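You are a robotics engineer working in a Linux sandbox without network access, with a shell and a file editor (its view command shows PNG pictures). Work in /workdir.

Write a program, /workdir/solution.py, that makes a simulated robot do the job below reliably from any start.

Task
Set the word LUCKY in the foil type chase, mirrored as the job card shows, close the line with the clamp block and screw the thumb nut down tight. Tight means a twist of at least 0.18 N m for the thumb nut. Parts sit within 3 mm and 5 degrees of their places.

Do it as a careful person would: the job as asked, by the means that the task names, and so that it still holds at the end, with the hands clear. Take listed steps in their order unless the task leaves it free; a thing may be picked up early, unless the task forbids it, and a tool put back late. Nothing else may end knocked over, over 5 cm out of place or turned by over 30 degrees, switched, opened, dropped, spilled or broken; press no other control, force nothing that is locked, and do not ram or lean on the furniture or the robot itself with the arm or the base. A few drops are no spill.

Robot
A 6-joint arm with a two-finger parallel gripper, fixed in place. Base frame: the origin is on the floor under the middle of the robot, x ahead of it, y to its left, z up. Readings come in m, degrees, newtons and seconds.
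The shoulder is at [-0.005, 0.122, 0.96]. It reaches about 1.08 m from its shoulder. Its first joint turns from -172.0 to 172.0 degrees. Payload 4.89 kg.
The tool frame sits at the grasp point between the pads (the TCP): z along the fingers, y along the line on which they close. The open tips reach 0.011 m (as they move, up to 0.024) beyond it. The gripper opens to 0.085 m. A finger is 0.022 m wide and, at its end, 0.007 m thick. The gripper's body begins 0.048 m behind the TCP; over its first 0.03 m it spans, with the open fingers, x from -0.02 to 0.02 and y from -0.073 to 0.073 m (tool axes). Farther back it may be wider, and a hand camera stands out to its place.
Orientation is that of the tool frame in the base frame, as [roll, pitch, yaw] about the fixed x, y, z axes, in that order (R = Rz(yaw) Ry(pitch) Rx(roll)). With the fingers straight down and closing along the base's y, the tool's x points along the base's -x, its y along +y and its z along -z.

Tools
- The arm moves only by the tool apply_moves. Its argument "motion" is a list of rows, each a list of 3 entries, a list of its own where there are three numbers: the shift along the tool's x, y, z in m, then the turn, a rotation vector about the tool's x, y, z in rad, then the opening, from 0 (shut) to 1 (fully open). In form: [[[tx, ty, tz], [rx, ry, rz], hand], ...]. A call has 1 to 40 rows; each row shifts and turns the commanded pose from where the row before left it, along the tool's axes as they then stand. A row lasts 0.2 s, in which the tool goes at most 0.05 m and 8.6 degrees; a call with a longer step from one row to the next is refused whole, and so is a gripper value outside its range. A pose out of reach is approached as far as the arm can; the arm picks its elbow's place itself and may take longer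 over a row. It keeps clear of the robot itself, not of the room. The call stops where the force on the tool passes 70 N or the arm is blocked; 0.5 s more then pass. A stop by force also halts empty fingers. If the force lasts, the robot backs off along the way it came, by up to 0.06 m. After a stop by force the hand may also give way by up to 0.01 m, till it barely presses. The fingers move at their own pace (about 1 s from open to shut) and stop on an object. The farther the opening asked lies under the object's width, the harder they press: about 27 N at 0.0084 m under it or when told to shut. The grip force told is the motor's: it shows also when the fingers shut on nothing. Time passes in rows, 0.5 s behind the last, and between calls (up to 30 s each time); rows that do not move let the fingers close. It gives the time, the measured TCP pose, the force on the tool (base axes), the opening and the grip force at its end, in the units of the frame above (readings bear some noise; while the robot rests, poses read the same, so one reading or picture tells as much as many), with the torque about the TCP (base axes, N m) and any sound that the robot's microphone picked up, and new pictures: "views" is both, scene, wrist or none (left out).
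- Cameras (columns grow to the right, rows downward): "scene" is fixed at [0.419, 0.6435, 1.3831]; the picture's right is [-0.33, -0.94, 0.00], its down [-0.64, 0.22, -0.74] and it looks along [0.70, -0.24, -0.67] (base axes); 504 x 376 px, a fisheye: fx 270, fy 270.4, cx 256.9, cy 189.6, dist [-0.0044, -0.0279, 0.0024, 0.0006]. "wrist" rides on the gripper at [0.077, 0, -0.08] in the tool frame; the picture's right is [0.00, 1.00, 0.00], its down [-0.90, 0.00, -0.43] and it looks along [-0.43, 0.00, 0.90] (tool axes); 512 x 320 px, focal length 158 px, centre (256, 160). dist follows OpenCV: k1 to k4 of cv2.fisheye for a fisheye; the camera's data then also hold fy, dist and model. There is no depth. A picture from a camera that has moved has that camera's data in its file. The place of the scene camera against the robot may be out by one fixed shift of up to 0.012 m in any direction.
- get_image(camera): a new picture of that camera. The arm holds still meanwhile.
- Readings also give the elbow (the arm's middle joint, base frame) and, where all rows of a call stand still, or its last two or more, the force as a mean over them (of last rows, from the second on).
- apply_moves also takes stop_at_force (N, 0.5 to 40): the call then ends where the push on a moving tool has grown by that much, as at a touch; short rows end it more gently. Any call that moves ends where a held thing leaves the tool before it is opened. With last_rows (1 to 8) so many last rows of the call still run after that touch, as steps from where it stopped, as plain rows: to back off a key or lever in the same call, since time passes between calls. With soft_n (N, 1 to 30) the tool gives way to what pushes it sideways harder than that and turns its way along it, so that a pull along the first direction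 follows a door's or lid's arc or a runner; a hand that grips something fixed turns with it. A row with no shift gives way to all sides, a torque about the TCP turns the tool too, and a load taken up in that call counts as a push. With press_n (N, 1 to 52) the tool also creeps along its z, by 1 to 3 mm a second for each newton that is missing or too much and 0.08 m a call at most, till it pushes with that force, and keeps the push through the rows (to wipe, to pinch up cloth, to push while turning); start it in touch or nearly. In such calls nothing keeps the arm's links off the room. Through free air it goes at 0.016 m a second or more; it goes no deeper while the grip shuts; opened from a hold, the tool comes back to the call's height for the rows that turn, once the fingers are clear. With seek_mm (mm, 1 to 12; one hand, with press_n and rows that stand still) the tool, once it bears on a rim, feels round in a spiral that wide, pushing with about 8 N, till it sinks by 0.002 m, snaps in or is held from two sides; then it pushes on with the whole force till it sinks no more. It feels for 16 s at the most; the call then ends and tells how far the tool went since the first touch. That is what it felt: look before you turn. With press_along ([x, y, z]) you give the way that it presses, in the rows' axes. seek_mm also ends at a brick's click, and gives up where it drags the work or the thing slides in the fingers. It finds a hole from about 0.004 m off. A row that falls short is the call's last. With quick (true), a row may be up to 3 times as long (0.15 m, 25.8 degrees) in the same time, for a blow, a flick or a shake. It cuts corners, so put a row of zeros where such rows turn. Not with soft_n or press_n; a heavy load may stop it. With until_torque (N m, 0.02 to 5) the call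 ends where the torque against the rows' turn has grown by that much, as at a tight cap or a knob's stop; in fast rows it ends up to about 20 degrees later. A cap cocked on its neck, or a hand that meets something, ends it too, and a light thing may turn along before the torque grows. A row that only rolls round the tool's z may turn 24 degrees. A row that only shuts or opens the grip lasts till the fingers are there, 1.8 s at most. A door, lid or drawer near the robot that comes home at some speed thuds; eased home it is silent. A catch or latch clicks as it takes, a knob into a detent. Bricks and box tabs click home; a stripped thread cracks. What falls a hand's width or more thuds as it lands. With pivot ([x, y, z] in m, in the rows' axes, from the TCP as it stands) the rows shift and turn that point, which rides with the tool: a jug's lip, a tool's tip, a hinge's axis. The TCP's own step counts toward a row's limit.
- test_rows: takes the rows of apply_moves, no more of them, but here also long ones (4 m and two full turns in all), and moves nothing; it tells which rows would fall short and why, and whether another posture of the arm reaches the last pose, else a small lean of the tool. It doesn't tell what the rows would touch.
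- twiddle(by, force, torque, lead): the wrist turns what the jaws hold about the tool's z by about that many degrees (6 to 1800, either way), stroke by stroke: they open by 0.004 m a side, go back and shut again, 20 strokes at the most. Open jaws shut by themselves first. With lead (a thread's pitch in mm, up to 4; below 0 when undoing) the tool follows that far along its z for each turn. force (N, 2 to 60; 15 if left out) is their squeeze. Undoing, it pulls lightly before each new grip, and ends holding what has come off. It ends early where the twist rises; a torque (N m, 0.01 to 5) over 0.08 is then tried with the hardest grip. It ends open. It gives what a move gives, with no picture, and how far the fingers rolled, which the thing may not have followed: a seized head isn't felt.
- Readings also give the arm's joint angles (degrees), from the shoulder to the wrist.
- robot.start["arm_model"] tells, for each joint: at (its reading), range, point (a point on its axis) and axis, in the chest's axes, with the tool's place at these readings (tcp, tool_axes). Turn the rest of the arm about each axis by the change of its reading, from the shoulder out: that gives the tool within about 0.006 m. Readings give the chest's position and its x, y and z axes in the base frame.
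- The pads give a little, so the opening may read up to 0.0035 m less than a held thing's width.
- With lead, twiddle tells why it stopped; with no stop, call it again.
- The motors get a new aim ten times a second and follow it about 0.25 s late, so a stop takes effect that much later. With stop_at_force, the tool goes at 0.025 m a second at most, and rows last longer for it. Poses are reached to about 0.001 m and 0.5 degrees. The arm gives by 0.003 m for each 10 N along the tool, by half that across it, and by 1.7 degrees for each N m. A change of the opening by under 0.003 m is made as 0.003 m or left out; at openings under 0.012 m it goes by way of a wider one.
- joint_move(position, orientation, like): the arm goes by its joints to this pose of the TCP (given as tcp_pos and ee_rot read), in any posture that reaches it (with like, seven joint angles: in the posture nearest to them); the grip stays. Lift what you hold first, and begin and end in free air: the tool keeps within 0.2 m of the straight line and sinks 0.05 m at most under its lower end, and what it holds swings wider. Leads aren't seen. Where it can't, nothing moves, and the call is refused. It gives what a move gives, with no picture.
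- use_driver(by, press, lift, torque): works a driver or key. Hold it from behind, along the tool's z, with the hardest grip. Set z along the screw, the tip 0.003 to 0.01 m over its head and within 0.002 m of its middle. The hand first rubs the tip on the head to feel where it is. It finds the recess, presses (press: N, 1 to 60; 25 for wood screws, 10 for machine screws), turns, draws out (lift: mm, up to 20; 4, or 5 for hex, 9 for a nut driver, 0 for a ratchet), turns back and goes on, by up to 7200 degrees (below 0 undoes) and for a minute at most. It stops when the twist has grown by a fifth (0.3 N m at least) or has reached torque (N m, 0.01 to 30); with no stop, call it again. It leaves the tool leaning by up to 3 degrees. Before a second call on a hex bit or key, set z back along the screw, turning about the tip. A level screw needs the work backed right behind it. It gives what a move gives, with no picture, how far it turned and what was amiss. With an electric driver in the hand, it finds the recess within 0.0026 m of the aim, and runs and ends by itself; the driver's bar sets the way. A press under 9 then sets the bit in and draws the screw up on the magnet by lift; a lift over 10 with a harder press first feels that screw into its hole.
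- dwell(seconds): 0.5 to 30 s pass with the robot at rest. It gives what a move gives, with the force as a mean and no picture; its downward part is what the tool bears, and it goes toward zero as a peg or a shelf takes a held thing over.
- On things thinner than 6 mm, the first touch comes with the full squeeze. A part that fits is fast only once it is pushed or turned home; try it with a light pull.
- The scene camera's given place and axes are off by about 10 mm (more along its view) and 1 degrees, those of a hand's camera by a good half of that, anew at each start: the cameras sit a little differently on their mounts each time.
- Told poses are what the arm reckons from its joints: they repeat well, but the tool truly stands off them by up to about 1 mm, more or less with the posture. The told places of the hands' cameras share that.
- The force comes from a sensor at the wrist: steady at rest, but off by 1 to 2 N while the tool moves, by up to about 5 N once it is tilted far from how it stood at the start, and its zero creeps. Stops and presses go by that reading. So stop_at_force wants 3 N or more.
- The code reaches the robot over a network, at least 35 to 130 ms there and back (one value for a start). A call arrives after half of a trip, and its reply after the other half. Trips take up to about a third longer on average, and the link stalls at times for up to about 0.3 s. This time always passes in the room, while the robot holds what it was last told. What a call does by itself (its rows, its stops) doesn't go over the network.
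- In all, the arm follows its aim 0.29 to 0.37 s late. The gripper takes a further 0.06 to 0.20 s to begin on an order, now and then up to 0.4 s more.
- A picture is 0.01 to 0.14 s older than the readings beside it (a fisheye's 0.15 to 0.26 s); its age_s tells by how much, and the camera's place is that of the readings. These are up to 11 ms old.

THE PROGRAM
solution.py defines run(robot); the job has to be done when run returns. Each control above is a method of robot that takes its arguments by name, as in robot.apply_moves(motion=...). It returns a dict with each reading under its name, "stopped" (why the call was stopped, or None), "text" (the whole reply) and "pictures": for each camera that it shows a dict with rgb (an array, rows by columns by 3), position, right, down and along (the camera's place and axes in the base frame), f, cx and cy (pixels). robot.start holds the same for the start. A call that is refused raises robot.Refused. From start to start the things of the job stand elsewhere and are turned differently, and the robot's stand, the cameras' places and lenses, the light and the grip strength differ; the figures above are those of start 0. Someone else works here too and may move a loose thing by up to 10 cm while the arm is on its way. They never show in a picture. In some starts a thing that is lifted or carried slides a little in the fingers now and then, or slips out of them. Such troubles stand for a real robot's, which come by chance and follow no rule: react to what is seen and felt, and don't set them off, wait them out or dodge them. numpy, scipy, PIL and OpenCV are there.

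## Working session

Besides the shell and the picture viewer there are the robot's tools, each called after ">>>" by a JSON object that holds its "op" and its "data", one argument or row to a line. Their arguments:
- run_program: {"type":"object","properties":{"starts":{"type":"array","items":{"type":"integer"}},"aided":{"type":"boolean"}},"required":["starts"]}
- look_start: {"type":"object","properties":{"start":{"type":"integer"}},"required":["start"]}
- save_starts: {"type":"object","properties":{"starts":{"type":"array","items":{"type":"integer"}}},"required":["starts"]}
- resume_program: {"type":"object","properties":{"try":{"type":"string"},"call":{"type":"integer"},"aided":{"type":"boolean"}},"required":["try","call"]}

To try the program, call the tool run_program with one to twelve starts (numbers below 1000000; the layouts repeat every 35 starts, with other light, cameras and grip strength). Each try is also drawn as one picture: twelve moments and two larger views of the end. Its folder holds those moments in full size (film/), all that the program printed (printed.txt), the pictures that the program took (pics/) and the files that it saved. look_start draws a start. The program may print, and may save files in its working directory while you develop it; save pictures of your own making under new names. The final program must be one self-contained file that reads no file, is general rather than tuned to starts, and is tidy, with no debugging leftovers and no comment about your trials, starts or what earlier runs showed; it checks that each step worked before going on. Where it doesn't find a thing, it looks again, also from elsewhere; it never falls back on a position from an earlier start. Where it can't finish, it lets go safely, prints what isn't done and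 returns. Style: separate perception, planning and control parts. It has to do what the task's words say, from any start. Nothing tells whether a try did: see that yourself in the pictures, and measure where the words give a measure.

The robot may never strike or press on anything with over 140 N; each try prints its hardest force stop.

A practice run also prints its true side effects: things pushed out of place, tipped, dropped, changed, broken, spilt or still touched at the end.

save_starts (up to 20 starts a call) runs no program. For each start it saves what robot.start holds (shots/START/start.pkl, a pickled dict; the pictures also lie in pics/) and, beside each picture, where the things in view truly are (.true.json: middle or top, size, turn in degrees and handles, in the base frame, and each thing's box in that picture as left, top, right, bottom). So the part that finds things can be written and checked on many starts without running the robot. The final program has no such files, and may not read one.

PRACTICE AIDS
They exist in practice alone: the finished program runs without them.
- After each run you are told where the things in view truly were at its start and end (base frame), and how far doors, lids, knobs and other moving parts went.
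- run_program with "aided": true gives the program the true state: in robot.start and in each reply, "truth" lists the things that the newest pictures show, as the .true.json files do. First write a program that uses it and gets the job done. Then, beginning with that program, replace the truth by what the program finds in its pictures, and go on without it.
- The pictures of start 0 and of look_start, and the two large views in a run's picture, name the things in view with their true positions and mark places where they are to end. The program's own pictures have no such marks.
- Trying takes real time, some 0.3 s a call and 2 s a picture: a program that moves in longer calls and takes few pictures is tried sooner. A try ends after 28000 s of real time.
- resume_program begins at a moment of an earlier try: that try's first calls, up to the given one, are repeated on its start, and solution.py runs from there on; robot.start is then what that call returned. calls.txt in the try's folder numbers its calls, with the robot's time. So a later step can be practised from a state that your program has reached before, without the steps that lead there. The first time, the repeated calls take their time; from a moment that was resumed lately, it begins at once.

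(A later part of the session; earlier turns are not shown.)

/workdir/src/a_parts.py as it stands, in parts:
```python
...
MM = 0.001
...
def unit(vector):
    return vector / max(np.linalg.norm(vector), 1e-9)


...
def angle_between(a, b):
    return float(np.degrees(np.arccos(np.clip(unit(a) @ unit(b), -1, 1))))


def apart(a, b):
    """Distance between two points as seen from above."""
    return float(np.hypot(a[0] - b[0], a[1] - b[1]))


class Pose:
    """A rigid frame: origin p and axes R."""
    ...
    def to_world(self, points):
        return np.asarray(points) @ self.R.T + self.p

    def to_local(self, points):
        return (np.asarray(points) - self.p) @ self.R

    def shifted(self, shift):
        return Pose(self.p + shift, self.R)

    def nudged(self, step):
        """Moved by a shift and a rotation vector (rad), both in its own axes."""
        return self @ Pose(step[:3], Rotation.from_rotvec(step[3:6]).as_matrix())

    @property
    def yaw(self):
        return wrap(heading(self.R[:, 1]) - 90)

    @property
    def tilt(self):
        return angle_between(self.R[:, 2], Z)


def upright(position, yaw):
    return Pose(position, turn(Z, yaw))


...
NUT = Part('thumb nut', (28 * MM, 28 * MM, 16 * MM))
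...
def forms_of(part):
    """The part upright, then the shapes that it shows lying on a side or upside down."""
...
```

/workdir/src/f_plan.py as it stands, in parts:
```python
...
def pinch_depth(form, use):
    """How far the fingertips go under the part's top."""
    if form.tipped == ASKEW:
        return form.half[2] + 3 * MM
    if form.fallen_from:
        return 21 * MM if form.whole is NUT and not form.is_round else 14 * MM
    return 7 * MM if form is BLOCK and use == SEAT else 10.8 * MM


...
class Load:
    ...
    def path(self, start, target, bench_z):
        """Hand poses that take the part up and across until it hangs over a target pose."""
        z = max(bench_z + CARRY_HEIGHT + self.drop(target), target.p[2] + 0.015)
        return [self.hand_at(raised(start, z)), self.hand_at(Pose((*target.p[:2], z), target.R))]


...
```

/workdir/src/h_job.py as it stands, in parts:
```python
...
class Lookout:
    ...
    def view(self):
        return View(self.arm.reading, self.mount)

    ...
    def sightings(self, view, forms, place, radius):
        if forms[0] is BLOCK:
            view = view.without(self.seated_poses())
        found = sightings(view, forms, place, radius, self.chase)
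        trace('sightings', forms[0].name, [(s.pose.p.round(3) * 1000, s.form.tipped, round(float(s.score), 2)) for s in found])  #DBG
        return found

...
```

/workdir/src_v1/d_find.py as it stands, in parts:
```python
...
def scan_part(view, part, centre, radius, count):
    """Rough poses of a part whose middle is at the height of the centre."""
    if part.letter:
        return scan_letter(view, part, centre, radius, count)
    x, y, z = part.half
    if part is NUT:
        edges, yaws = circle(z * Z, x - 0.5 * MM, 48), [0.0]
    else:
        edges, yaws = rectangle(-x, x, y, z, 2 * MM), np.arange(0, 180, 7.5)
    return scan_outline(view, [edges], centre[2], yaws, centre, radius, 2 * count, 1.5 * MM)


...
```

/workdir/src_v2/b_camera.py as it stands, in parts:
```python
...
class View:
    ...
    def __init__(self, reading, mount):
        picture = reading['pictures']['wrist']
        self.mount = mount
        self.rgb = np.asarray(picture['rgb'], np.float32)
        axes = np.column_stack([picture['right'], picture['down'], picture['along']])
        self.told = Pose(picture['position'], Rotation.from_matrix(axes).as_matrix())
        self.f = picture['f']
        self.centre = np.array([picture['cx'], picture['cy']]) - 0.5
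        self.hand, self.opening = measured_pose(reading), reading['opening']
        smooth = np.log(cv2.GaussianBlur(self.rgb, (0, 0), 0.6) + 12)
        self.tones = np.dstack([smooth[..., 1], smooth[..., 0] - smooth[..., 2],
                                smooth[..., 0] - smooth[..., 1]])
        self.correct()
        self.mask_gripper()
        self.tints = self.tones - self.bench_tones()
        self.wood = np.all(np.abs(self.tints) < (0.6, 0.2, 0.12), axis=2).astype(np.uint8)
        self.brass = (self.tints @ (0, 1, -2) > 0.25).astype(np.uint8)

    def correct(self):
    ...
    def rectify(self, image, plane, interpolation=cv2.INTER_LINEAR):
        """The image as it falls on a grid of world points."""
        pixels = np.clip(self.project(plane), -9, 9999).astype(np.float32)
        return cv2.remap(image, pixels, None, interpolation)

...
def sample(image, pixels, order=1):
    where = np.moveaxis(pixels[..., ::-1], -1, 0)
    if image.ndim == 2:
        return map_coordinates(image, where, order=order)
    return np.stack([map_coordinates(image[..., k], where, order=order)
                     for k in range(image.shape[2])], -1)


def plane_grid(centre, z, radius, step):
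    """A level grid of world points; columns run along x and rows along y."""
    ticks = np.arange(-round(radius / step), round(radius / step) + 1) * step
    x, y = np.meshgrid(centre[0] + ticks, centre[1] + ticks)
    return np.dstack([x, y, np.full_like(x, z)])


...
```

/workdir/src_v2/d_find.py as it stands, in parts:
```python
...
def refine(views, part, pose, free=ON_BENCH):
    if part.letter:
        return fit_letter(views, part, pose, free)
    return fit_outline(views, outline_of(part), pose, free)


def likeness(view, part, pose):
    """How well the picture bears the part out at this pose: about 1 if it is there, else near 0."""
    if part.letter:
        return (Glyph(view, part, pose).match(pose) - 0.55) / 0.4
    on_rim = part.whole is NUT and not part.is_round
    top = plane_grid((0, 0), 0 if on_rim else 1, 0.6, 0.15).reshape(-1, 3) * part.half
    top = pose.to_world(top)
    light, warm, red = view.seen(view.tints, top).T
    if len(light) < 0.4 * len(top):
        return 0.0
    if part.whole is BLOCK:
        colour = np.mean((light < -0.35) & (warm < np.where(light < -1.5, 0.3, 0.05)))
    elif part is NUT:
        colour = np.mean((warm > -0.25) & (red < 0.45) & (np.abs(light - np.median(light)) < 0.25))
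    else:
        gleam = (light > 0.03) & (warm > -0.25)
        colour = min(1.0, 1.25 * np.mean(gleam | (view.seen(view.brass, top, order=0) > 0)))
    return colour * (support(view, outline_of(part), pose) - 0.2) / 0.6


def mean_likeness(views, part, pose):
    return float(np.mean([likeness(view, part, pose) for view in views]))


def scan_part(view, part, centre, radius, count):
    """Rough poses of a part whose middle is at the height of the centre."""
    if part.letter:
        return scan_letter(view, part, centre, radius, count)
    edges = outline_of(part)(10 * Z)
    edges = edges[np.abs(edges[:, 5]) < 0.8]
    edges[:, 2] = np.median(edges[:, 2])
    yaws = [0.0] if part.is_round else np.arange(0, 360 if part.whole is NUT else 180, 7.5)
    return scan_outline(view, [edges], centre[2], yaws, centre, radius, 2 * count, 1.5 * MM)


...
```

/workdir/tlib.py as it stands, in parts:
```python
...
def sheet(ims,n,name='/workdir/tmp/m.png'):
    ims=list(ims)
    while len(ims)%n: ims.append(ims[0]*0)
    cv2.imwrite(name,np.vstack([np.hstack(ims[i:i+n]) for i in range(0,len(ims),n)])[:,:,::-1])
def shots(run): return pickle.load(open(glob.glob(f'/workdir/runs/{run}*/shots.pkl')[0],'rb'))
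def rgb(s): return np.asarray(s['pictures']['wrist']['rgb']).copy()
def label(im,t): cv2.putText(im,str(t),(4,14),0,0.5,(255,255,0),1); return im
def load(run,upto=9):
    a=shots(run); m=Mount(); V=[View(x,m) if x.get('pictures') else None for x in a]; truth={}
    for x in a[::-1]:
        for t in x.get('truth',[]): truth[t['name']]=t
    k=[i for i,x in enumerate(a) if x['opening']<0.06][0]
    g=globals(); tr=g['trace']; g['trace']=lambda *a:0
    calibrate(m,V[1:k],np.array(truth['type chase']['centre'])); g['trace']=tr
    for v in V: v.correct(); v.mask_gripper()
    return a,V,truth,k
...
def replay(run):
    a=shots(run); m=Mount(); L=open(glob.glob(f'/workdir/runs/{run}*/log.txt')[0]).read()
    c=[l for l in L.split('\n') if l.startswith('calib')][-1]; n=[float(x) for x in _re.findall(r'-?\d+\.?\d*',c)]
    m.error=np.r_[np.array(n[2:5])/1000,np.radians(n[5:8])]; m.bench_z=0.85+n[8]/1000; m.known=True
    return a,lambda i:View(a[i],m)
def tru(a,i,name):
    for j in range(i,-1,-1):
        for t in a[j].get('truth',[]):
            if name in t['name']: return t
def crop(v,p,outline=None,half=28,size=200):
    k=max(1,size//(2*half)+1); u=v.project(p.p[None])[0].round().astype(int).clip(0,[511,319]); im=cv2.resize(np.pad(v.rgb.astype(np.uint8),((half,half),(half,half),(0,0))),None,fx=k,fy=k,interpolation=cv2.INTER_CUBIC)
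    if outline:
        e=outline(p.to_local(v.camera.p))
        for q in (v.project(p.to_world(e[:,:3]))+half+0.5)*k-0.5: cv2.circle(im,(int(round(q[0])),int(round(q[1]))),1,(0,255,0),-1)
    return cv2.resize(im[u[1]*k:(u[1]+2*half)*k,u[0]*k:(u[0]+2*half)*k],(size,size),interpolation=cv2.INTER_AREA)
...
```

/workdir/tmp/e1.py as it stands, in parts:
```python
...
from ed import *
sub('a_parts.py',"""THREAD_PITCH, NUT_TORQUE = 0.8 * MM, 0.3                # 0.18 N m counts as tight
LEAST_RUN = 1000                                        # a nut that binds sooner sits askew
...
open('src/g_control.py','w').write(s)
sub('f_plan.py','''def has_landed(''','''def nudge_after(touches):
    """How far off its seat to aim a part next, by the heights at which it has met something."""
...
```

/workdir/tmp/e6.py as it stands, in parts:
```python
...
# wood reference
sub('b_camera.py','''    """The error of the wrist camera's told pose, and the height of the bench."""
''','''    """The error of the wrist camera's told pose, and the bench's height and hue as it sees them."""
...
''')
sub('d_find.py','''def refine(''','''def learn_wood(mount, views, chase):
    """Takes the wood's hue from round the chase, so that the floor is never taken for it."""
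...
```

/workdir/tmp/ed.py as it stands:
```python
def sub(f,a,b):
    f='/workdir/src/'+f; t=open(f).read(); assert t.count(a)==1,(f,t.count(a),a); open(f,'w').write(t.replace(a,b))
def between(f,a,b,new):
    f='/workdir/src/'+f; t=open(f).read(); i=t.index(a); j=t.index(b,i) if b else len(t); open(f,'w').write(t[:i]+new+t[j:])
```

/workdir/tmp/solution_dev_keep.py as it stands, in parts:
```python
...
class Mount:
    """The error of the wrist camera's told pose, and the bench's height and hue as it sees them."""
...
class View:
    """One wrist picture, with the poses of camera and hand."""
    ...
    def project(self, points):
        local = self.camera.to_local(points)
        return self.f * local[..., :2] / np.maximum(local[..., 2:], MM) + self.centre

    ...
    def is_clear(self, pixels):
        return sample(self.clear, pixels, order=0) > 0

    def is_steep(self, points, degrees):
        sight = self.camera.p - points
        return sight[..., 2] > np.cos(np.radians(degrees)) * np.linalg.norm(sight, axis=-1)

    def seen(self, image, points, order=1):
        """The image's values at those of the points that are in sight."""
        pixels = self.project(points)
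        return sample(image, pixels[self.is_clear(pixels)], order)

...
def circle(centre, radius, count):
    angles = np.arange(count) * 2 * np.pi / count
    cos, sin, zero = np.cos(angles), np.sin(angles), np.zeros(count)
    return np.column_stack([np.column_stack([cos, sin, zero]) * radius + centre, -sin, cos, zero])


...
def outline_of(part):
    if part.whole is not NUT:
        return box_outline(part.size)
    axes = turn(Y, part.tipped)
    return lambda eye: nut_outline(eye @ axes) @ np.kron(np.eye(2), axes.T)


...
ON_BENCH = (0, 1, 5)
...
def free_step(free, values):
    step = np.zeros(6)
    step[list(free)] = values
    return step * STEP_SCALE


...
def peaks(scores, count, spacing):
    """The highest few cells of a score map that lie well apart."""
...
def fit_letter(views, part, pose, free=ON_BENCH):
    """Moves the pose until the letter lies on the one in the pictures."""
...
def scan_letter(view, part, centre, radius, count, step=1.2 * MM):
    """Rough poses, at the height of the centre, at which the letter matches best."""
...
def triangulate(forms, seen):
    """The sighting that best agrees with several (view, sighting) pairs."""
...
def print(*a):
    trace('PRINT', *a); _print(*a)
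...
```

View /workdir/tmp/m.png

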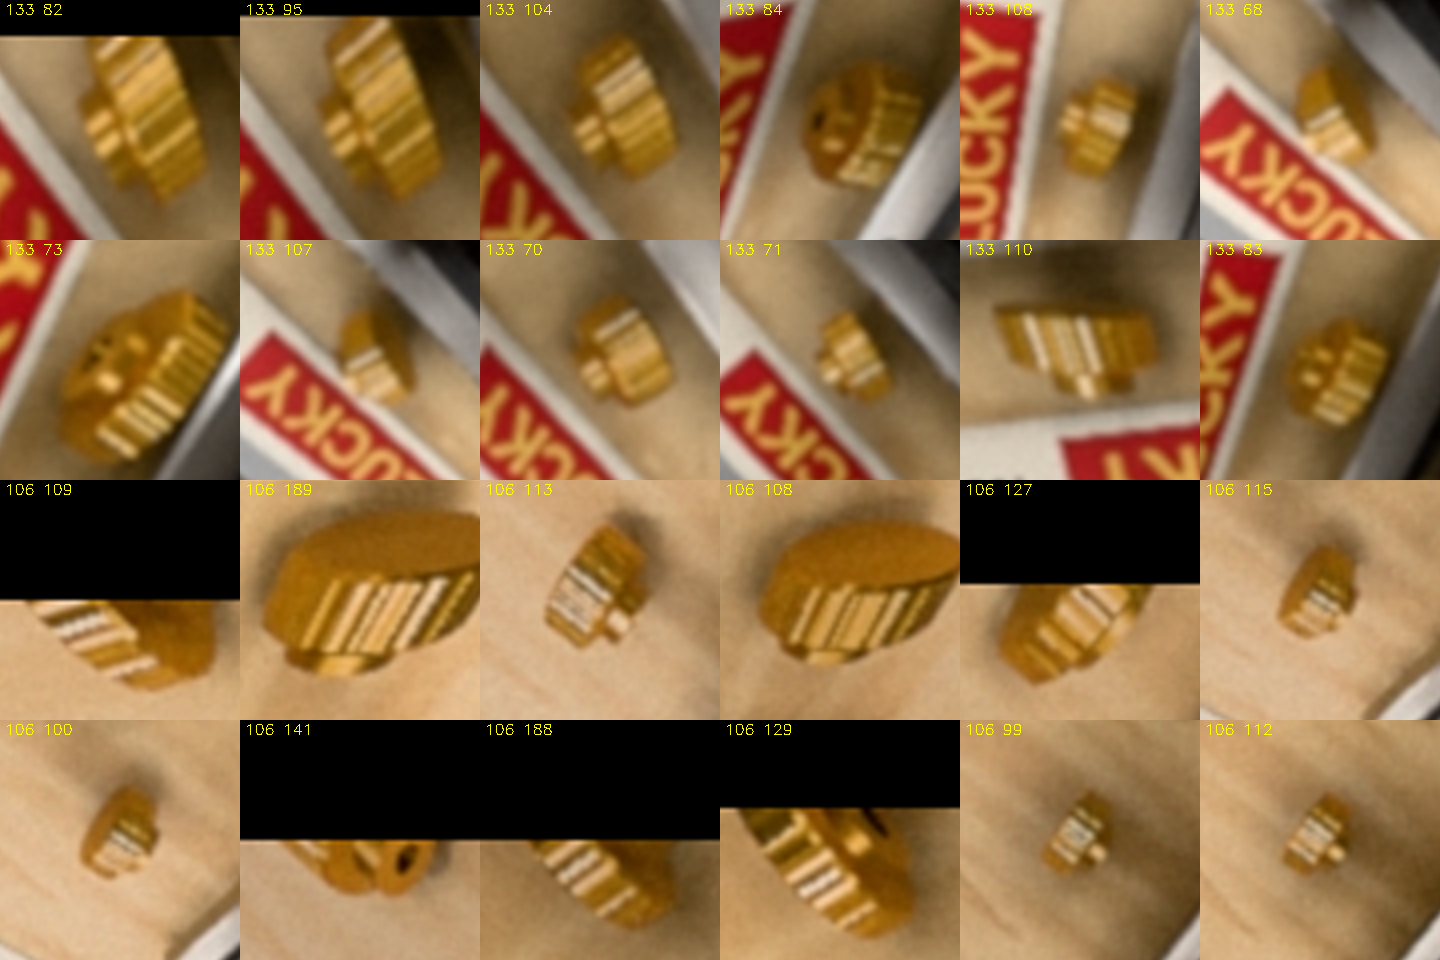

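```bash
cd /workdir && cat > tmp/nutset.py <<'E'
import sys; sys.path.insert(0,'/workdir')
from tlib import *
import os,re
out=[]
for d in sorted(glob.glob('runs/0*_start*')):
    if not os.path.exists(d+'/shots.pkl') or not os.path.exists(d+'/log.txt'): continue
    run=os.path.basename(d); L=open(d+'/log.txt').read()
    if 'calib' not in L: continue
    try: a,V=replay(run)
    except Exception as e: continue
    w=re.search(r'^wood (\S+)',L,re.M); groups={}
    for i,s in enumerate(a):
        for t in s.get('truth',[]):
            if 'thumb' in t['name'] and t['tilt']>8 and t['centre'][2]<0.905 and t['centre'][2]>0.8 and s['opening']>0.03 and s.get('pictures'):
                groups.setdefault((tuple(t['centre']),t['tilt']),[]).append(i)
    for (c,tilt),ii in groups.items():
        m=V(ii[0]).mount
        if w: m.wood_warmth,m.warmth_spread=float(w[1]),0.12
        ch=tru(a,ii[0],'type chase')
        ii=[i for i in ii if apart(V(i).camera.p,c)<0.2][:10]
        if ii:
            out.append(dict(run=run,centre=np.array(c),tilt=tilt,chase=(ch['centre'],ch['yaw']),mount=(m.error,m.bench_z,m.wood_warmth,m.warmth_spread),shots=[a[i] for i in ii],idx=ii))
            print(run,c,tilt,len(ii))
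pickle.dump(out,open('tmp/nutset.pkl','wb'))
E
python tmp/nutset.py
```

```text
017_start12 (0.542, -0.177, 0.864) 90 7
017_start8 (0.308, -0.52, 0.864) 90 9
017_start8 (0.308, -0.516, 0.864) 90 10
020_start2 (0.621, -0.024, 0.858) 180 7
020_start2 (0.604, -0.056, 0.864) 90 6
020_start21 (0.621, -0.024, 0.858) 180 7
020_start21 (0.604, -0.056, 0.864) 90 6
029_start22 (0.584, -0.143, 0.858) 180 7
029_start22 (0.576, -0.098, 0.864) 90 7
029_start22 (0.576, -0.099, 0.864) 90 7
029_start22 (0.567, -0.056, 0.858) 180 7
029_start22 (0.562, -0.078, 0.864) 90 6
029_start22 (0.576, -0.157, 0.858) 180 7
029_start22 (0.579, -0.102, 0.864) 90 7
030_start106 (0.593, -0.077, 0.864) 90 10
030_start133 (0.706, 0.025, 0.864) 90 10
030_start144 (0.531, -0.061, 0.858) 180 10
```

```bash
cd /workdir && cat > tmp/ns.py <<'E'
import sys; sys.path.insert(0,'/workdir')
from tlib import *
S=pickle.load(open('/workdir/tmp/nutset.pkl','rb'))
def views(c):
    m=Mount(); m.error,m.bench_z,m.wood_warmth,m.warmth_spread=c['mount']; m.known=True
    return [View(s,m) for s in c['shots']]
def chase_of(c): return upright((*c['chase'][0][:2],c['mount'][1]),c['chase'][1])
E
cat > tmp/v5.py <<'E'
import sys; sys.path.insert(0,'/workdir/tmp')
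from ns import *
import copy
ims=[]
for k,ids in ((0,(1,3)),(1,(2,)),(4,(1,)),(8,(2,)),(14,(0,1,4)),(15,(1,3,4)),(16,(1,))):
    c=S[k]; V=views(c)
    for i in ids:
        v=V[i]; p=Pose(c['centre']); ims.append(label(crop(v,p,None,half=40,size=240),f"{c['run'][-3:]} {c['idx'][i]}"))
        w=copy.copy(v); b=v.tints@(0,1,-2); w.rgb=np.dstack([np.clip(b*300+50,0,255)]*3); ims.append(crop(w,p,None,half=40,size=240))
sheet(ims,6)
E
python tmp/v5.py
```

```text
(no output)
```

View /workdir/tmp/m.png

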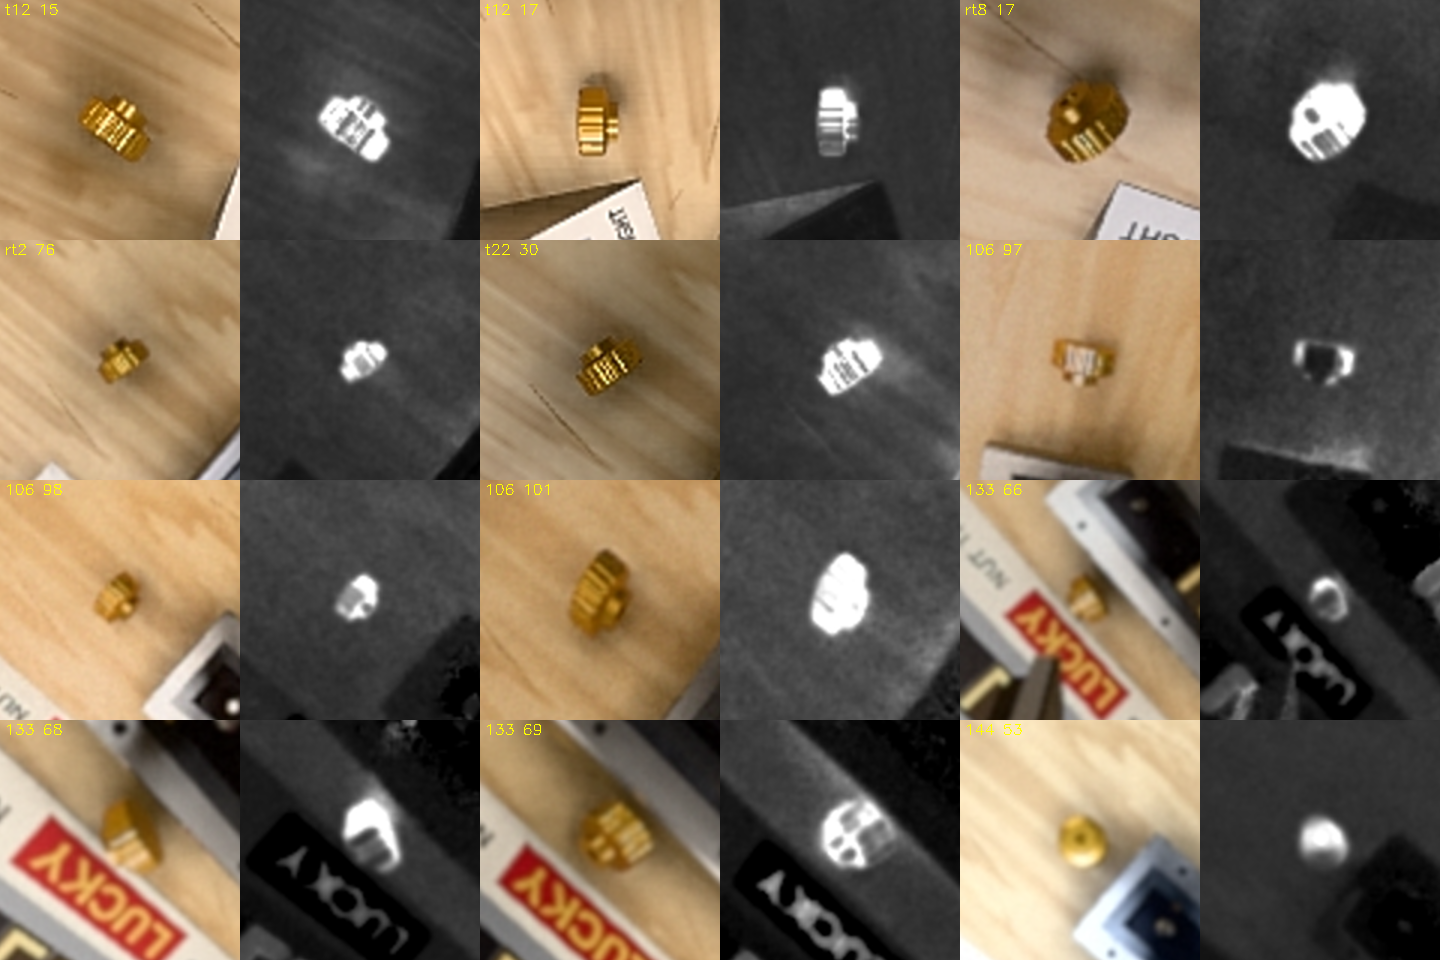

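```bash
cd /workdir && rm -rf src_v3 && cp -r src src_v3 && cat > tmp/evalnut.py <<'E'
import sys; sys.path.insert(0,'/workdir/tmp')
from ns import *
import tlib
tlib.trace=lambda *a:0
tlib_sight=tlib.sightings
t0=time.time(); tot=ok=0
for c in S:
    if len(sys.argv)>1 and str(c['tilt']) not in sys.argv[1].split(','): continue
    V=views(c); ch=chase_of(c); forms=tlib.forms_of(tlib.NUT); row=[]; seen=[]
    for v in V:
        if not v.is_clear(v.project(c['centre'][None]))[0] or not v.is_steep(c['centre'],50): continue
        f=tlib.sightings(v,forms,c['centre']+(0.01,-0.01,0),0.2,ch)
        on=[s for s in f if angle_between(s.pose.p-v.camera.p,c['centre']-v.camera.p)<4]; off=[s for s in f if s not in on]
        row.append('%s/%.2f'%(('%d:%.2f'%(on[0].form.tipped,on[0].score) if on else '-'),max([s.score for s in off],default=0)))
        tot+=1; ok+=bool(on and on[0] is f[0])
        if on and all(angle_between(v.camera.p-c['centre'],w.camera.p-c['centre'])>15 for w,_ in seen): seen.append((v,on[0]))
    r=tlib.triangulate(forms,seen[:3]) if len(seen)>1 else None
    print(c['run'][:3],c['run'][9:],c['tilt'],' '.join(row),'=>',r and (len(seen[:3]),r.form.tipped,(r.pose.p-c['centre'])*1000,round(r.pose.yaw),round(r.pose.tilt),round(r.score,2)))
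print(ok,tot,time.time()-t0)
E
python tmp/evalnut.py | sed 's/array//'
```

```text
Still running in the background as job /tmp/bash_jobs.1000/59387b9a1797 (pid 7664).
```

```bash
cat /tmp/bash_jobs.1000/59387b9a1797/stdout /tmp/bash_jobs.1000/59387b9a1797/stderr
```

```text
017 12 90 180:0.39/0.34 90:0.68/0.04 180:0.46/0.44 90:0.76/0.41 0:0.62/0.27 90:0.65/0.32 180:0.54/0.26 => (3, 90, ([ 0.53, -1.5 , -0.01]), -58, 0, 0.72)
017 8 90 0:0.29/0.28 90:0.70/0.27 180:0.36/0.42 90:0.57/0.27 0:0.55/0.30 180:0.19/0.33 180:0.50/0.18 -/0.30 180:0.21/0.29 => (3, 90, ([-0.17,  1.76, -0.66]), -28, 0, 0.59)
017 8 90 90:0.66/0.70 90:0.63/0.05 90:0.38/0.56 90:0.49/0.43 180:0.35/0.35 180:0.20/0.17 90:0.59/0.41 90:0.38/0.48 -/0.32 -/0.41 => (3, 90, ([-0.15,  2.6 , -0.46]), -58, 16, 0.72)
020 2 180 0:0.74/0.27 180:0.71/0.37 180:0.54/0.11 180:0.72/0.21 180:0.66/0.28 0:0.60/0.15 180:0.60/0.12 => (3, 180, ([-1.37, -0.67, -0.41]), 60, 0, 0.62)
020 2 90 0:0.27/0.35 90:1.06/0.36 90:1.00/0.04 90:0.57/0.01 180:0.44/0.33 0:0.56/0.21 => (3, 90, ([-1.01, -0.61, -0.41]), 29, 0, 0.56)
020 21 180 0:0.74/0.27 180:0.71/0.37 180:0.54/0.11 180:0.72/0.21 180:0.66/0.28 0:0.60/0.15 180:0.60/0.12 => (3, 180, ([-1.37, -0.67, -0.41]), 60, 0, 0.62)
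020 21 90 0:0.27/0.35 90:1.06/0.36 90:1.00/0.04 90:0.57/0.01 180:0.44/0.33 0:0.56/0.21 => (3, 90, ([-1.01, -0.61, -0.41]), 29, 0, 0.56)
029 22 180 180:0.67/0.42 180:0.75/0.55 180:0.60/0.21 180:0.69/0.14 180:0.63/0.28 180:0.66/0.28 180:0.66/0.22 => (3, 180, ([ 0.68,  1.05, -1.3 ]), 48, 0, 0.64)
029 22 90 180:0.31/0.37 90:1.02/0.21 90:0.86/0.49 180:0.45/0.44 180:0.53/0.36 180:0.25/0.30 90:0.77/0.41 => (3, 90, ([ 1.47,  0.93, -1.3 ]), 25, 0, 0.66)
029 22 90 0:0.49/0.15 90:1.00/0.31 90:0.86/0.38 180:0.56/0.42 180:0.42/0.33 90:0.62/0.33 180:0.25/0.54 => (3, 90, ([ 0.72,  0.66, -1.3 ]), 33, 0, 0.76)
029 22 180 0:0.80/0.15 180:0.79/0.44 180:0.71/0.09 180:0.68/0.11 180:0.64/0.32 180:0.62/0.08 0:0.62/0.09 => (3, 180, ([ 0.42,  1.36, -1.3 ]), 26, 0, 0.7)
029 22 90 180:0.36/0.39 90:0.93/0.54 90:0.84/0.10 90:0.73/0.20 180:0.44/0.36 180:0.44/0.42 => (3, 90, ([ 4.95,  3.63, -1.52]), -154, 26, 0.79)
029 22 180 180:0.69/0.35 180:0.65/0.03 180:0.64/0.04 180:0.65/0.11 180:0.69/0.48 180:0.63/0.22 180:0.68/0.23 => (3, 180, ([ 0.42,  0.49, -1.3 ]), 122, 0, 0.55)
029 22 90 180:0.24/0.39 90:0.92/0.26 90:0.75/0.30 90:0.55/0.42 180:0.40/0.36 180:0.11/0.35 0:0.43/0.23 => (3, 90, ([ 5.73,  3.27, -1.3 ]), -157, 0, 0.53)
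030 106 90 -/0.46 0:0.61/0.49 90:0.33/0.46 -/0.49 -/0.50 -/0.63 -/0.47 -/0.45 180:0.27/0.27 => (2, 90, ([-0.6 ,  0.7 , -0.37]), -135, 0, 0.71)
030 133 90 0:0.34/0.42 -/0.40 -/0.34 -/0.31 0:0.22/0.41 -/0.46 180:0.29/0.21 180:0.23/0.29 90:0.23/0.22 0:0.22/0.27 => (3, 180, ([-1.38,  6.05, -8.15]), 3, 22, 0.24)
030 144 180 180:0.77/0.38 180:0.75/0.33 180:0.74/0.36 0:0.91/0.41 180:0.71/0.42 180:0.61/0.36 90:0.27/0.20 180:0.81/0.40 180:0.57/0.37 0:0.88/0.45 => (3, 180, ([ 0.36,  1.03, -0.26]), -20, 0, 0.64)
96 129 662.2352094650269
```

```bash
cd /workdir && cat > src/c_usilhouette.py <<'E'

# ======================================================================== perception: silhouettes
# The nut on its rim shows few edges, but stands out as a patch of brass.

AROUND = circle((0, 0, 0), 1, 24)[:, :2]


class Silhouette:
    """Compares a part's extent all round with that of the brass which one view shows near a pose."""

    def __init__(self, view, part, pose):
        facing_eye = Rotation.align_vectors([view.camera.p - pose.p], [Z])[0].as_matrix()
        self.screen = Pose(pose.p, facing_eye)
        self.eye = self.screen.to_local(view.camera.p)
        self.points = np.vstack([outline_of(part)(eye)[:, :3] for eye in (X, -X)])
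        grid = plane_grid((0, 0), 0, 21 * MM, 0.7 * MM)
        grid = grid[np.linalg.norm(grid, axis=2) < 21 * MM]
        pixels = view.project(self.screen.to_world(grid))
        clear = view.is_clear(pixels)
        shades = sample(view.brassiness, pixels) * clear
        patch = grid[shades > max(0.27, 0.45 * np.percentile(shades, 92)), :2]
        self.enough = len(patch) > 0.06 * len(grid) and clear.mean() > 0.6
        self.extent = (patch @ AROUND.T).max(0, initial=-1)

    def misfit(self, pose):
        points = self.screen.to_local(pose.to_world(self.points))
        flat = points[:, :2] * self.eye[2] / (self.eye[2] - points[:, 2:])
        return ((flat @ AROUND.T).max(0) - self.extent) / (1.3 * MM)

    def match(self, pose):
        return float(np.mean(1 / (1 + self.misfit(pose) ** 2))) if self.enough else 0.0


def fit_silhouette(views, part, pose, free=ON_BENCH):
    """Moves the pose until the part covers the brass in the pictures."""
    def misfit(values):
        moved = pose.nudged(free_step(free, values))
        return np.concatenate([0.05 * values] + [one.misfit(moved) for one in shapes if one.enough])

    for _ in range(2):
        shapes = [Silhouette(view, part, pose) for view in views]
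        fit = least_squares(misfit, np.zeros(len(free)), loss='cauchy', x_scale=5, max_nfev=20)
        pose = pose.nudged(free_step(free, fit.x))
    return pose


def scan_silhouette(view, part, centre, radius, count, step=2 * MM):
    """Poses, at the height of the centre, over the patches of brass that are of the part's size."""
    plane = plane_grid(centre, centre[2], radius, step)
    brass = view.rectify((view.brassiness > 0.3) * view.clear.astype('f4'), plane)
    near, far = (cv2.GaussianBlur(brass, (0, 0), size * MM / step) for size in (8, 20))
    return [max((fit_silhouette([view], part, upright(plane[cell], yaw)) for yaw in range(0, 360, 60)),
                key=lambda pose: Silhouette(view, part, pose).match(pose))
            for cell in peaks((near - far) * view.is_steep(plane, 58), count, 0.03 / step)]
E
cat > tmp/e2.py <<'E'
import sys; sys.path.insert(0,'tmp')
from ed import *
sub('b_camera.py',"""        self.brass = (self.tints @ (0, 1, -2) > 0.25).astype(np.uint8)
""","""        self.brassiness = self.tints @ (0, 1, -2) * (self.tints[..., 0] > -1.7)
        self.brass = (self.tints @ (0, 1, -2) > 0.25).astype(np.uint8)
""")
sub('a_parts.py',"""    @property
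    def is_round(self):
        return self.whole is NUT and self.tipped != 90
""","""    @property
    def is_round(self):
        return self.whole is NUT and not self.on_rim

    @property
    def on_rim(self):
        return self.whole is NUT and self.tipped == 90
""")
f='d_find.py'
sub(f,"""        return fit_letter(views, part, pose, free)
""","""        return fit_letter(views, part, pose, free)
    if part.on_rim:
        return fit_silhouette(views, part, pose, free)
""")
sub(f,"""    on_rim = part.whole is NUT and not part.is_round
    top = plane_grid((0, 0), 0 if on_rim else 1, 0.6, 0.15).reshape(-1, 3) * part.half
    top = pose.to_world(top)
""","""    if part.on_rim:
        return (Silhouette(view, part, pose).match(pose) - 0.35) / 0.5
    top = pose.to_world(plane_grid((0, 0), 1, 0.6, 0.15).reshape(-1, 3) * part.half)
""")
sub(f,"""        return scan_letter(view, part, centre, radius, count)
""","""        return scan_letter(view, part, centre, radius, count)
    if part.on_rim:
        return scan_silhouette(view, part, centre, radius, count)
""")
sub(f,"np.arange(0, 360 if part.whole is NUT else 180, 7.5)","np.arange(0, 180, 7.5)")
sub('f_plan.py',"21 * MM if form.whole is NUT and not form.is_round else","21 * MM if form.on_rim else")
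E
python tmp/e2.py; cat > tmp/evalsil.py <<'E'
import sys; sys.path.insert(0,'/workdir/tmp')
from ns import *
import tlib
t0=time.time(); form=tlib.forms_of(tlib.NUT)[1]; R=[]
for c in S:
    if c['run']=='020_start21': continue
    V=[v for v in views(c) if v.is_clear(v.project(c['centre'][None]))[0] and v.is_steep(c['centre'],50)]
    mid=np.array([*c['centre'][:2],V[0].mount.bench_z+0.014]); row=[]; P=[]
    for v in V:
        ps=tlib.scan_silhouette(v,form,mid+(0.01,0.01,0),0.2,3)
        on=[p for p in ps if apart(p.p,mid)<0.015]; off=[p for p in ps if apart(p.p,mid)>=0.015]
        row.append('%s/%.2f'%('%.2f@%d'%(tlib.likeness(v,form,on[0]),on[0].yaw) if on else '-',max(tlib.likeness(v,form,p) for p in off)))
        P+=on[:1]
    best=max((tlib.fit_silhouette(V,form,p) for p in P),key=lambda p:tlib.mean_likeness(V,form,p))
    flip=tlib.fit_silhouette(V,form,best@upright((0.003,0,0),180))
    res=np.array([tlib.Silhouette(v,form,best).misfit(best) for v in V])*1.3
    print(c['run'][:3],c['run'][9:],c['tilt'],' '.join(row),'=>',(best.p-c['centre'])[:2]*1000,round(best.yaw),'%.2f flip %.2f bias %.2f'%(tlib.mean_likeness(V,form,best),tlib.mean_likeness(V,form,flip),np.median(res)))
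print(time.time()-t0)
E
python tmp/evalsil.py
```

```text
017 12 90 0.79@-54/-0.70 1.02@-55/-0.70 0.63@-69/0.62 0.39@-70/0.20 0.54@154/-0.06 0.57@-57/0.28 0.58@-24/0.76 => [ 0.38 -0.98] -58 0.54 flip 0.43 bias 0.99
017 8 90 0.41@-9/0.89 0.91@-24/0.44 0.60@-6/-0.70 0.48@-42/0.32 0.48@-174/0.25 0.24@-17/-0.70 0.57@20/0.35 0.64@-30/0.32 0.81@-33/0.36 => [2.58 0.31] 153 0.35 flip 0.33 bias 1.28
017 8 90 0.49@-65/0.31 0.81@-54/-0.70 0.93@-47/-0.70 0.58@-53/0.23 0.22@169/0.06 0.65@-61/-0.70 0.79@-26/0.38 0.77@-61/0.90 0.76@-67/0.61 0.57@-57/0.34 => [0.63 2.35] -61 0.48 flip 0.33 bias 0.82
020 2 180 0.57@-29/1.02 0.57@-13/0.42 0.46@-60/0.02 0.63@2/0.15 0.63@67/0.41 0.59@-46/-0.05 0.46@-53/-0.70 => [-4.54  1.5 ] -40 0.15 flip 0.09 bias 0.28
020 2 90 0.54@-149/0.51 0.46@11/0.68 0.65@37/0.04 0.62@48/-0.70 0.52@-150/0.51 0.63@-103/0.43 => [1.26 0.81] -150 0.44 flip 0.40 bias 0.96
029 22 180 0.58@-45/0.24 0.60@150/0.38 0.50@-120/-0.70 0.80@4/0.22 0.53@67/-0.70 0.61@-82/0.80 0.47@-153/-0.70 => [-1.88  3.87] -54 0.08 flip 0.04 bias 0.20
029 22 90 0.66@23/0.51 0.93@22/0.17 1.07@22/0.44 0.88@-153/0.58 0.77@28/0.54 0.86@24/-0.70 0.75@179/0.68 => [0.2  1.74] 23 0.78 flip 0.63 bias 0.64
029 22 90 0.72@11/0.32 1.04@26/0.22 1.08@31/0.45 0.77@41/0.57 0.98@29/0.50 0.65@32/-0.70 0.79@177/0.54 => [-0.18  1.27] 28 0.75 flip 0.58 bias 0.62
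029 22 180 0.54@162/0.03 0.52@-59/0.18 0.62@125/0.53 0.79@1/-0.70 0.69@65/0.45 0.57@-61/-0.70 0.53@148/-0.70 => [-1.49  3.46] -56 0.03 flip 0.02 bias 0.02
029 22 90 0.68@22/0.56 0.96@24/0.67 1.01@24/0.25 0.89@-151/0.35 0.96@25/0.52 0.74@-167/-0.70 => [-0.11  1.43] 25 0.82 flip 0.68 bias 0.65
029 22 180 0.55@0/0.42 0.65@150/-0.70 0.51@0/-0.70 0.75@3/0.08 0.48@86/-0.70 0.62@-89/0.51 0.47@-18/-0.70 => [-2.45  3.89] -51 0.20 flip 0.11 bias 0.15
029 22 90 0.69@23/0.52 0.78@23/0.20 1.03@22/0.38 0.83@-153/0.54 0.89@27/0.47 0.80@24/-0.70 0.79@178/0.40 => [0.1 1.6] 24 0.76 flip 0.60 bias 0.72
030 106 90 0.50@-151/-0.70 0.46@-120/-0.70 0.57@-133/0.43 0.43@-1/0.00 0.52@-122/0.13 0.49@-128/0.23 1.09@-138/0.26 0.78@-129/0.21 0.89@-138/0.04 => [-0.53  0.92] -131 0.49 flip 0.45 bias 0.94
030 133 90 0.29@123/0.22 0.42@-81/0.16 0.50@-120/0.18 0.55@107/-0.70 0.73@111/0.06 0.91@126/0.12 0.80@107/0.14 1.00@137/-0.24 0.48@-77/0.12 0.47@-83/-0.70 => [-1.65  3.12] 111 0.33 flip 0.23 bias 1.06
030 144 180 0.70@-52/0.29 0.43@-179/0.82 0.81@141/-0.70 0.40@23/-0.70 0.43@-113/0.67 0.51@-85/-0.23 0.46@125/0.10 0.49@-36/-0.70 0.73@-37/-0.70 0.38@-48/-0.70 => [0.26 1.75] 138 0.14 flip 0.08 bias 0.50
47.0717658996582
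```

```bash
cd /workdir && cat > tmp/v6.py <<'E'
import sys; sys.path.insert(0,'/workdir/tmp')
from ns import *
import tlib, copy
form=tlib.forms_of(tlib.NUT)[1]; ims=[]
for k,yaw in ((1,-26),(4,29),(14,-134),(15,125)):
    c=S[k]; V=[v for v in views(c) if v.is_clear(v.project(c['centre'][None]))[0] and v.is_steep(c['centre'],50)]
    p=tlib.fit_silhouette(V,form,upright([*c['centre'][:2],V[0].mount.bench_z+0.014],yaw))
    print(c['run'],(p.p-c['centre'])*1000,p.yaw,[round(tlib.likeness(v,form,p),2) for v in V])
    for v in V[:4]:
        ims.append(crop(v,p,tlib.outline_of(form),half=22,size=180))
        w=copy.copy(v); b=v.brassiness; w.rgb=np.dstack([(b>0.2)*100+(b>0.3)*75+(b>0.45)*80]*3); ims.append(crop(w,p,tlib.outline_of(form),half=22,size=180))
sheet(ims,8)
E
python tmp/v6.py
```

```text
017_start8 [-0.36  1.66 -0.66] -26.83195351666012 [0.02, 0.86, 0.3, 0.29, 0.11, -0.06, 0.05, 0.65, 0.79]
020_start2 [-1.41 -0.37 -0.41] 22.764389113159496 [0.44, 0.25, 0.64, 0.32, 0.43, 0.17]
030_start106 [-0.51  0.95 -0.37] -131.5061851784376 [0.24, 0.25, 0.37, 0.33, 0.42, 0.37, 0.81, 0.72, 0.81]
030_start133 [-1.58  3.07 -0.05] 112.67290620443168 [-0.04, -0.17, 0.33, 0.51, 0.71, 0.6, 0.73, 0.63, 0.08, -0.12]
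```

View /workdir/tmp/m.png

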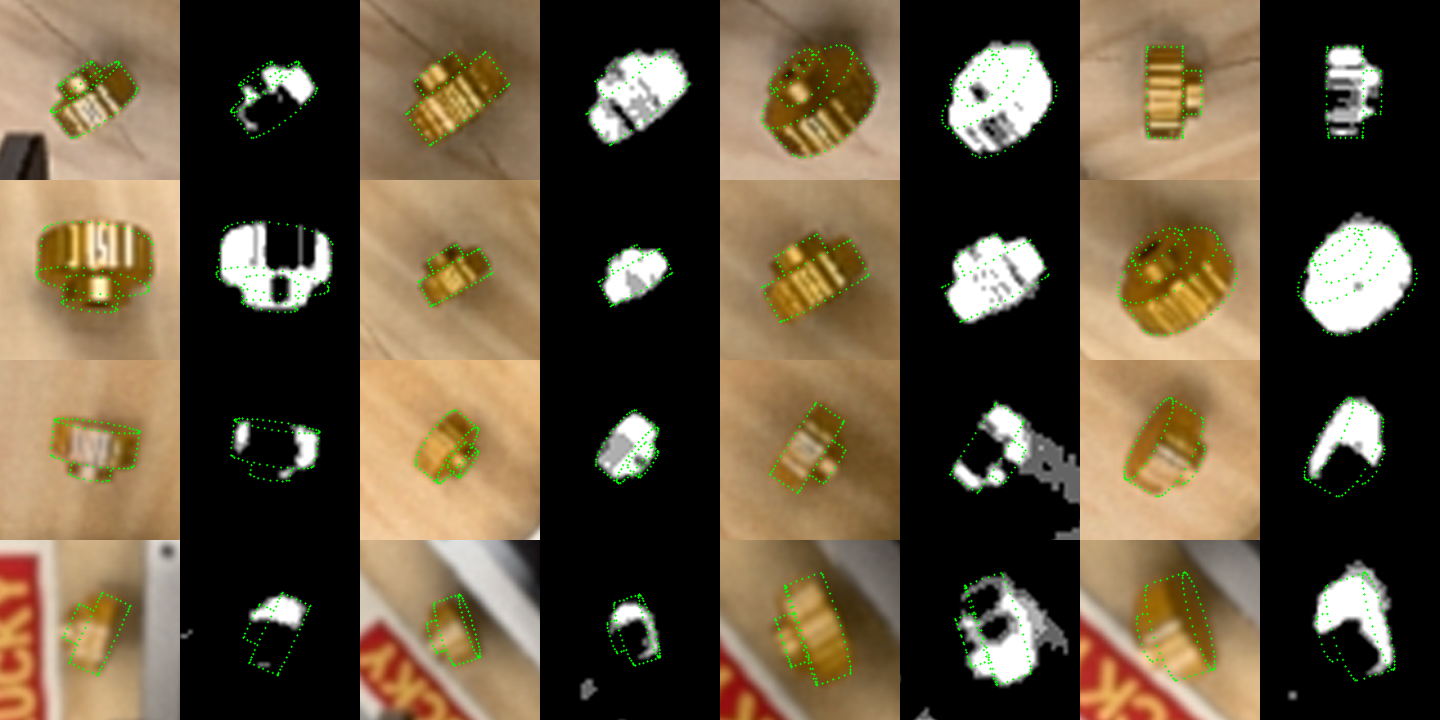

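```bash
cd /workdir && cat > tmp/e3.py <<'E'
import sys; sys.path.insert(0,'tmp')
from ed import *
f='c_usilhouette.py'
sub(f,"""        grid = plane_grid((0, 0), 0, 21""","""        gleam = unit((unit(pose.to_local(view.camera.p)) + Z) * (0, 1, 1))
        self.matt = self.points @ gleam < 0.62 * np.linalg.norm(self.points[:, 1:], axis=1)
        grid = plane_grid((0, 0), 0, 21""")
sub(f,"""        flat = points[:, :2] * self.eye[2] / (self.eye[2] - points[:, 2:])
        return ((flat @ AROUND.T).max(0) - self.extent) / (1.3 * MM)
""","""        extents = points[:, :2] * self.eye[2] / (self.eye[2] - points[:, 2:]) @ AROUND.T - 0.5 * MM
        least, most = extents[self.matt].max(0), extents.max(0)
        return (0.9 * np.clip(self.extent, least, most) + 0.1 * most - self.extent) / (1.3 * MM)
""")
sub(f,"max(0.27, 0.45 * np.percentile(shades, 92))","max(0.3, 0.4 * np.percentile(shades, 92))")
E
python tmp/e3.py;python tmp/evalsil.py
```

```text
017 12 90 1.12@-56/-0.70 1.08@-56/-0.70 0.93@-61/0.70 0.51@-64/0.34 0.96@-57/0.18 1.07@-56/0.30 1.00@-52/-0.70 => [ 0.2  -1.03] -57 0.90 flip 0.66 bias 0.36
017 8 90 0.48@-52/-0.70 1.07@-25/0.46 0.93@-18/-0.70 0.59@-33/0.34 0.85@148/0.25 0.31@-16/-0.70 0.72@5/0.53 0.93@-28/0.45 1.15@-29/0.41 => [-0.3   1.79] -27 0.68 flip 0.55 bias 0.75
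017 8 90 0.87@-53/0.35 1.19@-54/-0.70 0.83@-51/-0.70 1.16@-57/0.30 0.32@-83/0.03 0.83@-53/-0.70 1.01@-39/-0.70 0.84@-53/0.62 0.58@-59/0.50 0.50@130/0.35 => [0.03 2.38] -55 0.67 flip 0.42 bias 0.31
020 2 180 0.61@-21/0.47 0.70@-4/0.49 0.61@124/-0.02 0.91@2/0.17 0.80@77/0.44 0.73@-60/0.08 0.63@-57/-0.70 => [-4.3   1.96] -47 0.19 flip 0.08 bias -0.23
020 2 90 0.95@25/0.53 0.62@22/0.65 0.91@25/-0.70 1.02@38/-0.70 0.93@25/0.53 0.91@-154/0.54 => [-1.37 -0.75] 33 0.84 flip 0.67 bias 0.59
029 22 180 0.72@156/0.23 0.66@132/0.28 0.59@-125/-0.70 0.91@-4/0.23 0.63@96/-0.70 0.66@-75/0.72 0.60@-138/-0.70 => [-1.56  3.97] -54 0.10 flip 0.07 bias -0.48
029 22 90 1.15@24/0.53 1.14@21/0.16 0.96@21/0.44 1.21@30/0.54 1.14@27/0.52 1.13@24/-0.70 1.22@-157/0.59 => [0.4  1.66] 23 0.97 flip 0.73 bias -0.02
029 22 90 1.20@-154/0.30 1.10@27/0.17 0.93@30/0.43 1.21@34/0.76 1.10@32/0.52 1.02@31/-0.70 1.22@-156/0.49 => [-0.07  1.1 ] 31 0.94 flip 0.70 bias -0.04
029 22 180 0.65@163/0.03 0.61@124/0.16 0.70@126/0.51 0.86@2/-0.70 0.73@65/0.47 0.70@-67/-0.70 0.86@179/-0.70 => [2.22 0.12] 146 0.10 flip 0.09 bias -0.35
029 22 90 1.20@23/0.59 1.12@24/0.62 1.06@24/0.22 1.17@31/0.16 1.21@26/0.50 1.10@-151/-0.70 => [-0.01  1.46] 25 1.04 flip 0.84 bias 0.04
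029 22 180 0.60@-1/0.42 0.62@-53/-0.70 0.57@-177/-0.70 0.88@1/-0.70 0.67@-87/-0.70 0.68@-76/0.94 0.70@-57/-0.70 => [-1.74  4.62] -63 0.20 flip 0.10 bias -0.22
029 22 90 1.17@23/0.53 1.13@23/0.14 1.00@23/0.32 1.17@29/0.72 1.14@29/0.46 1.05@24/-0.70 1.23@20/0.37 => [0.25 1.55] 24 0.99 flip 0.76 bias 0.04
030 106 90 -0.70@0/-0.70 0.62@44/-0.70 0.95@-137/-0.70 0.67@-129/0.01 0.90@-130/0.12 0.63@-133/0.15 1.10@-136/0.29 1.15@-132/0.14 1.20@-134/0.03 => [-0.45  0.88] -132 0.77 flip 0.55 bias 0.41
030 133 90 0.36@123/0.31 0.48@-80/0.25 0.52@-119/0.14 0.83@113/-0.70 0.73@110/0.08 1.11@125/0.08 0.84@108/0.17 0.81@130/-0.22 0.55@-66/0.29 0.56@-79/-0.70 => [-1.37  2.96] 116 0.37 flip 0.29 bias 0.63
030 144 180 0.85@-48/0.56 0.59@-9/0.56 0.31@129/-0.70 0.48@-32/-0.70 0.60@87/0.75 0.63@-72/-0.07 0.55@118/0.40 0.73@-37/-0.70 0.40@144/-0.70 0.42@-29/-0.70 => [-1.48  4.25] -49 0.14 flip 0.11 bias 0.29
52.476094007492065
```

```bash
cd /workdir && cat > tmp/v7.py <<'E'
import sys; sys.path.insert(0,'/workdir/tmp')
from ns import *
import tlib, copy
form=tlib.forms_of(tlib.NUT)[1]; ims=[]
c=S[15]; V=[v for v in views(c) if v.is_clear(v.project(c['centre'][None]))[0] and v.is_steep(c['centre'],50)]
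p=upright([*c['centre'][:2]+(0,0.0015),V[0].mount.bench_z+0.014],125)
print([round(tlib.likeness(v,form,p),2) for v in V])
for v in V[:10]:
    ims.append(crop(v,p,tlib.outline_of(form),half=26,size=180))
    w=copy.copy(v); b=v.brassiness; w.rgb=np.dstack([(b>0.3)*255,(b>0.4)*255,(b>0.3)*(v.tints[...,0]>-0.15)*255]); ims.append(crop(w,p,tlib.outline_of(form),half=26,size=180))
sheet(ims,8)
E
python tmp/v7.py
```

```text
[-0.1, -0.19, 0.13, 0.07, 0.38, 0.51, 0.32, 0.61, 0.06, 0.16]
```

View /workdir/tmp/m.png

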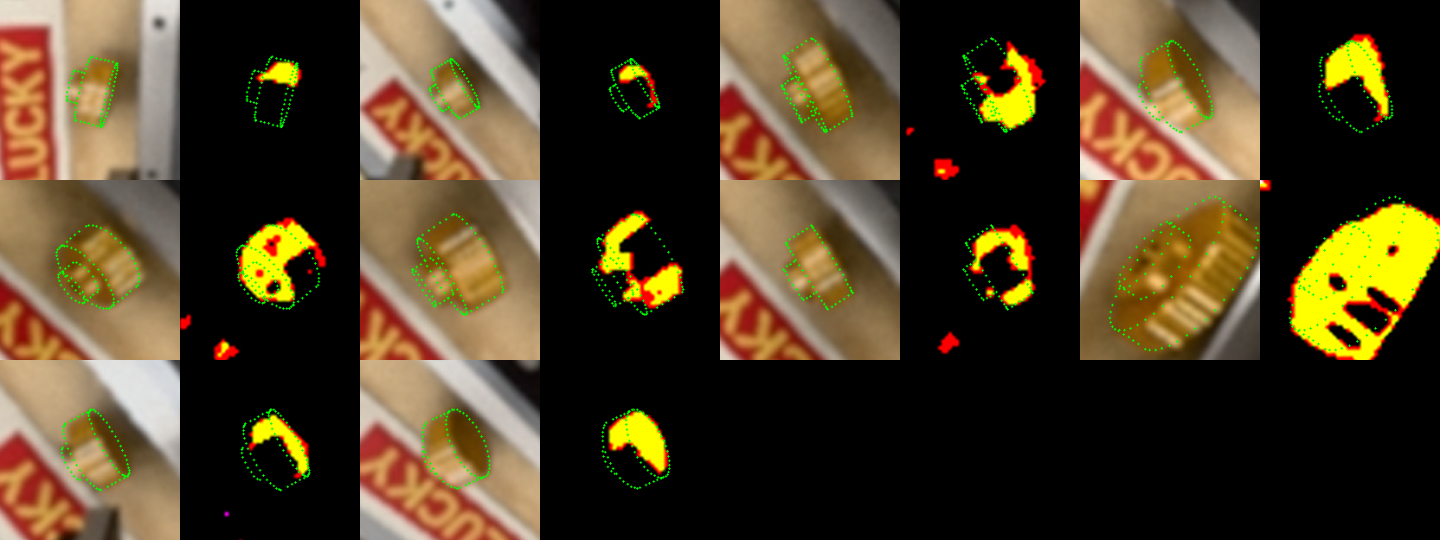

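```bash
cd /workdir && python - <<'E'
import cv2,numpy as np
ims=[cv2.imread(f'shots/{s}/pics/000_scene.png') for s in (133,106,144,107)]
import glob
print(glob.glob('runs/030_start133/film/*')[:14])
f=sorted(glob.glob('runs/030_start133/film/*'))
x=[cv2.resize(cv2.imread(k),(504,376)) for k in (f[-3],f[-2])]
cv2.imwrite('tmp/m.png',np.vstack([np.hstack(ims[:3]),np.hstack(ims[3:]+x)]))
E
```

```text
['runs/030_start133/film/02_75s.png', 'runs/030_start133/film/10_931s.png', 'runs/030_start133/film/08_677s.png', 'runs/030_start133/film/06_371s.png', 'runs/030_start133/film/03_111s.png', 'runs/030_start133/film/11_1052s.png', 'runs/030_start133/film/00_0s.png', 'runs/030_start133/film/09_792s.png', 'runs/030_start133/film/05_231s.png', 'runs/030_start133/film/01_37s.png', 'runs/030_start133/film/07_518s.png', 'runs/030_start133/film/04_162s.png']
```

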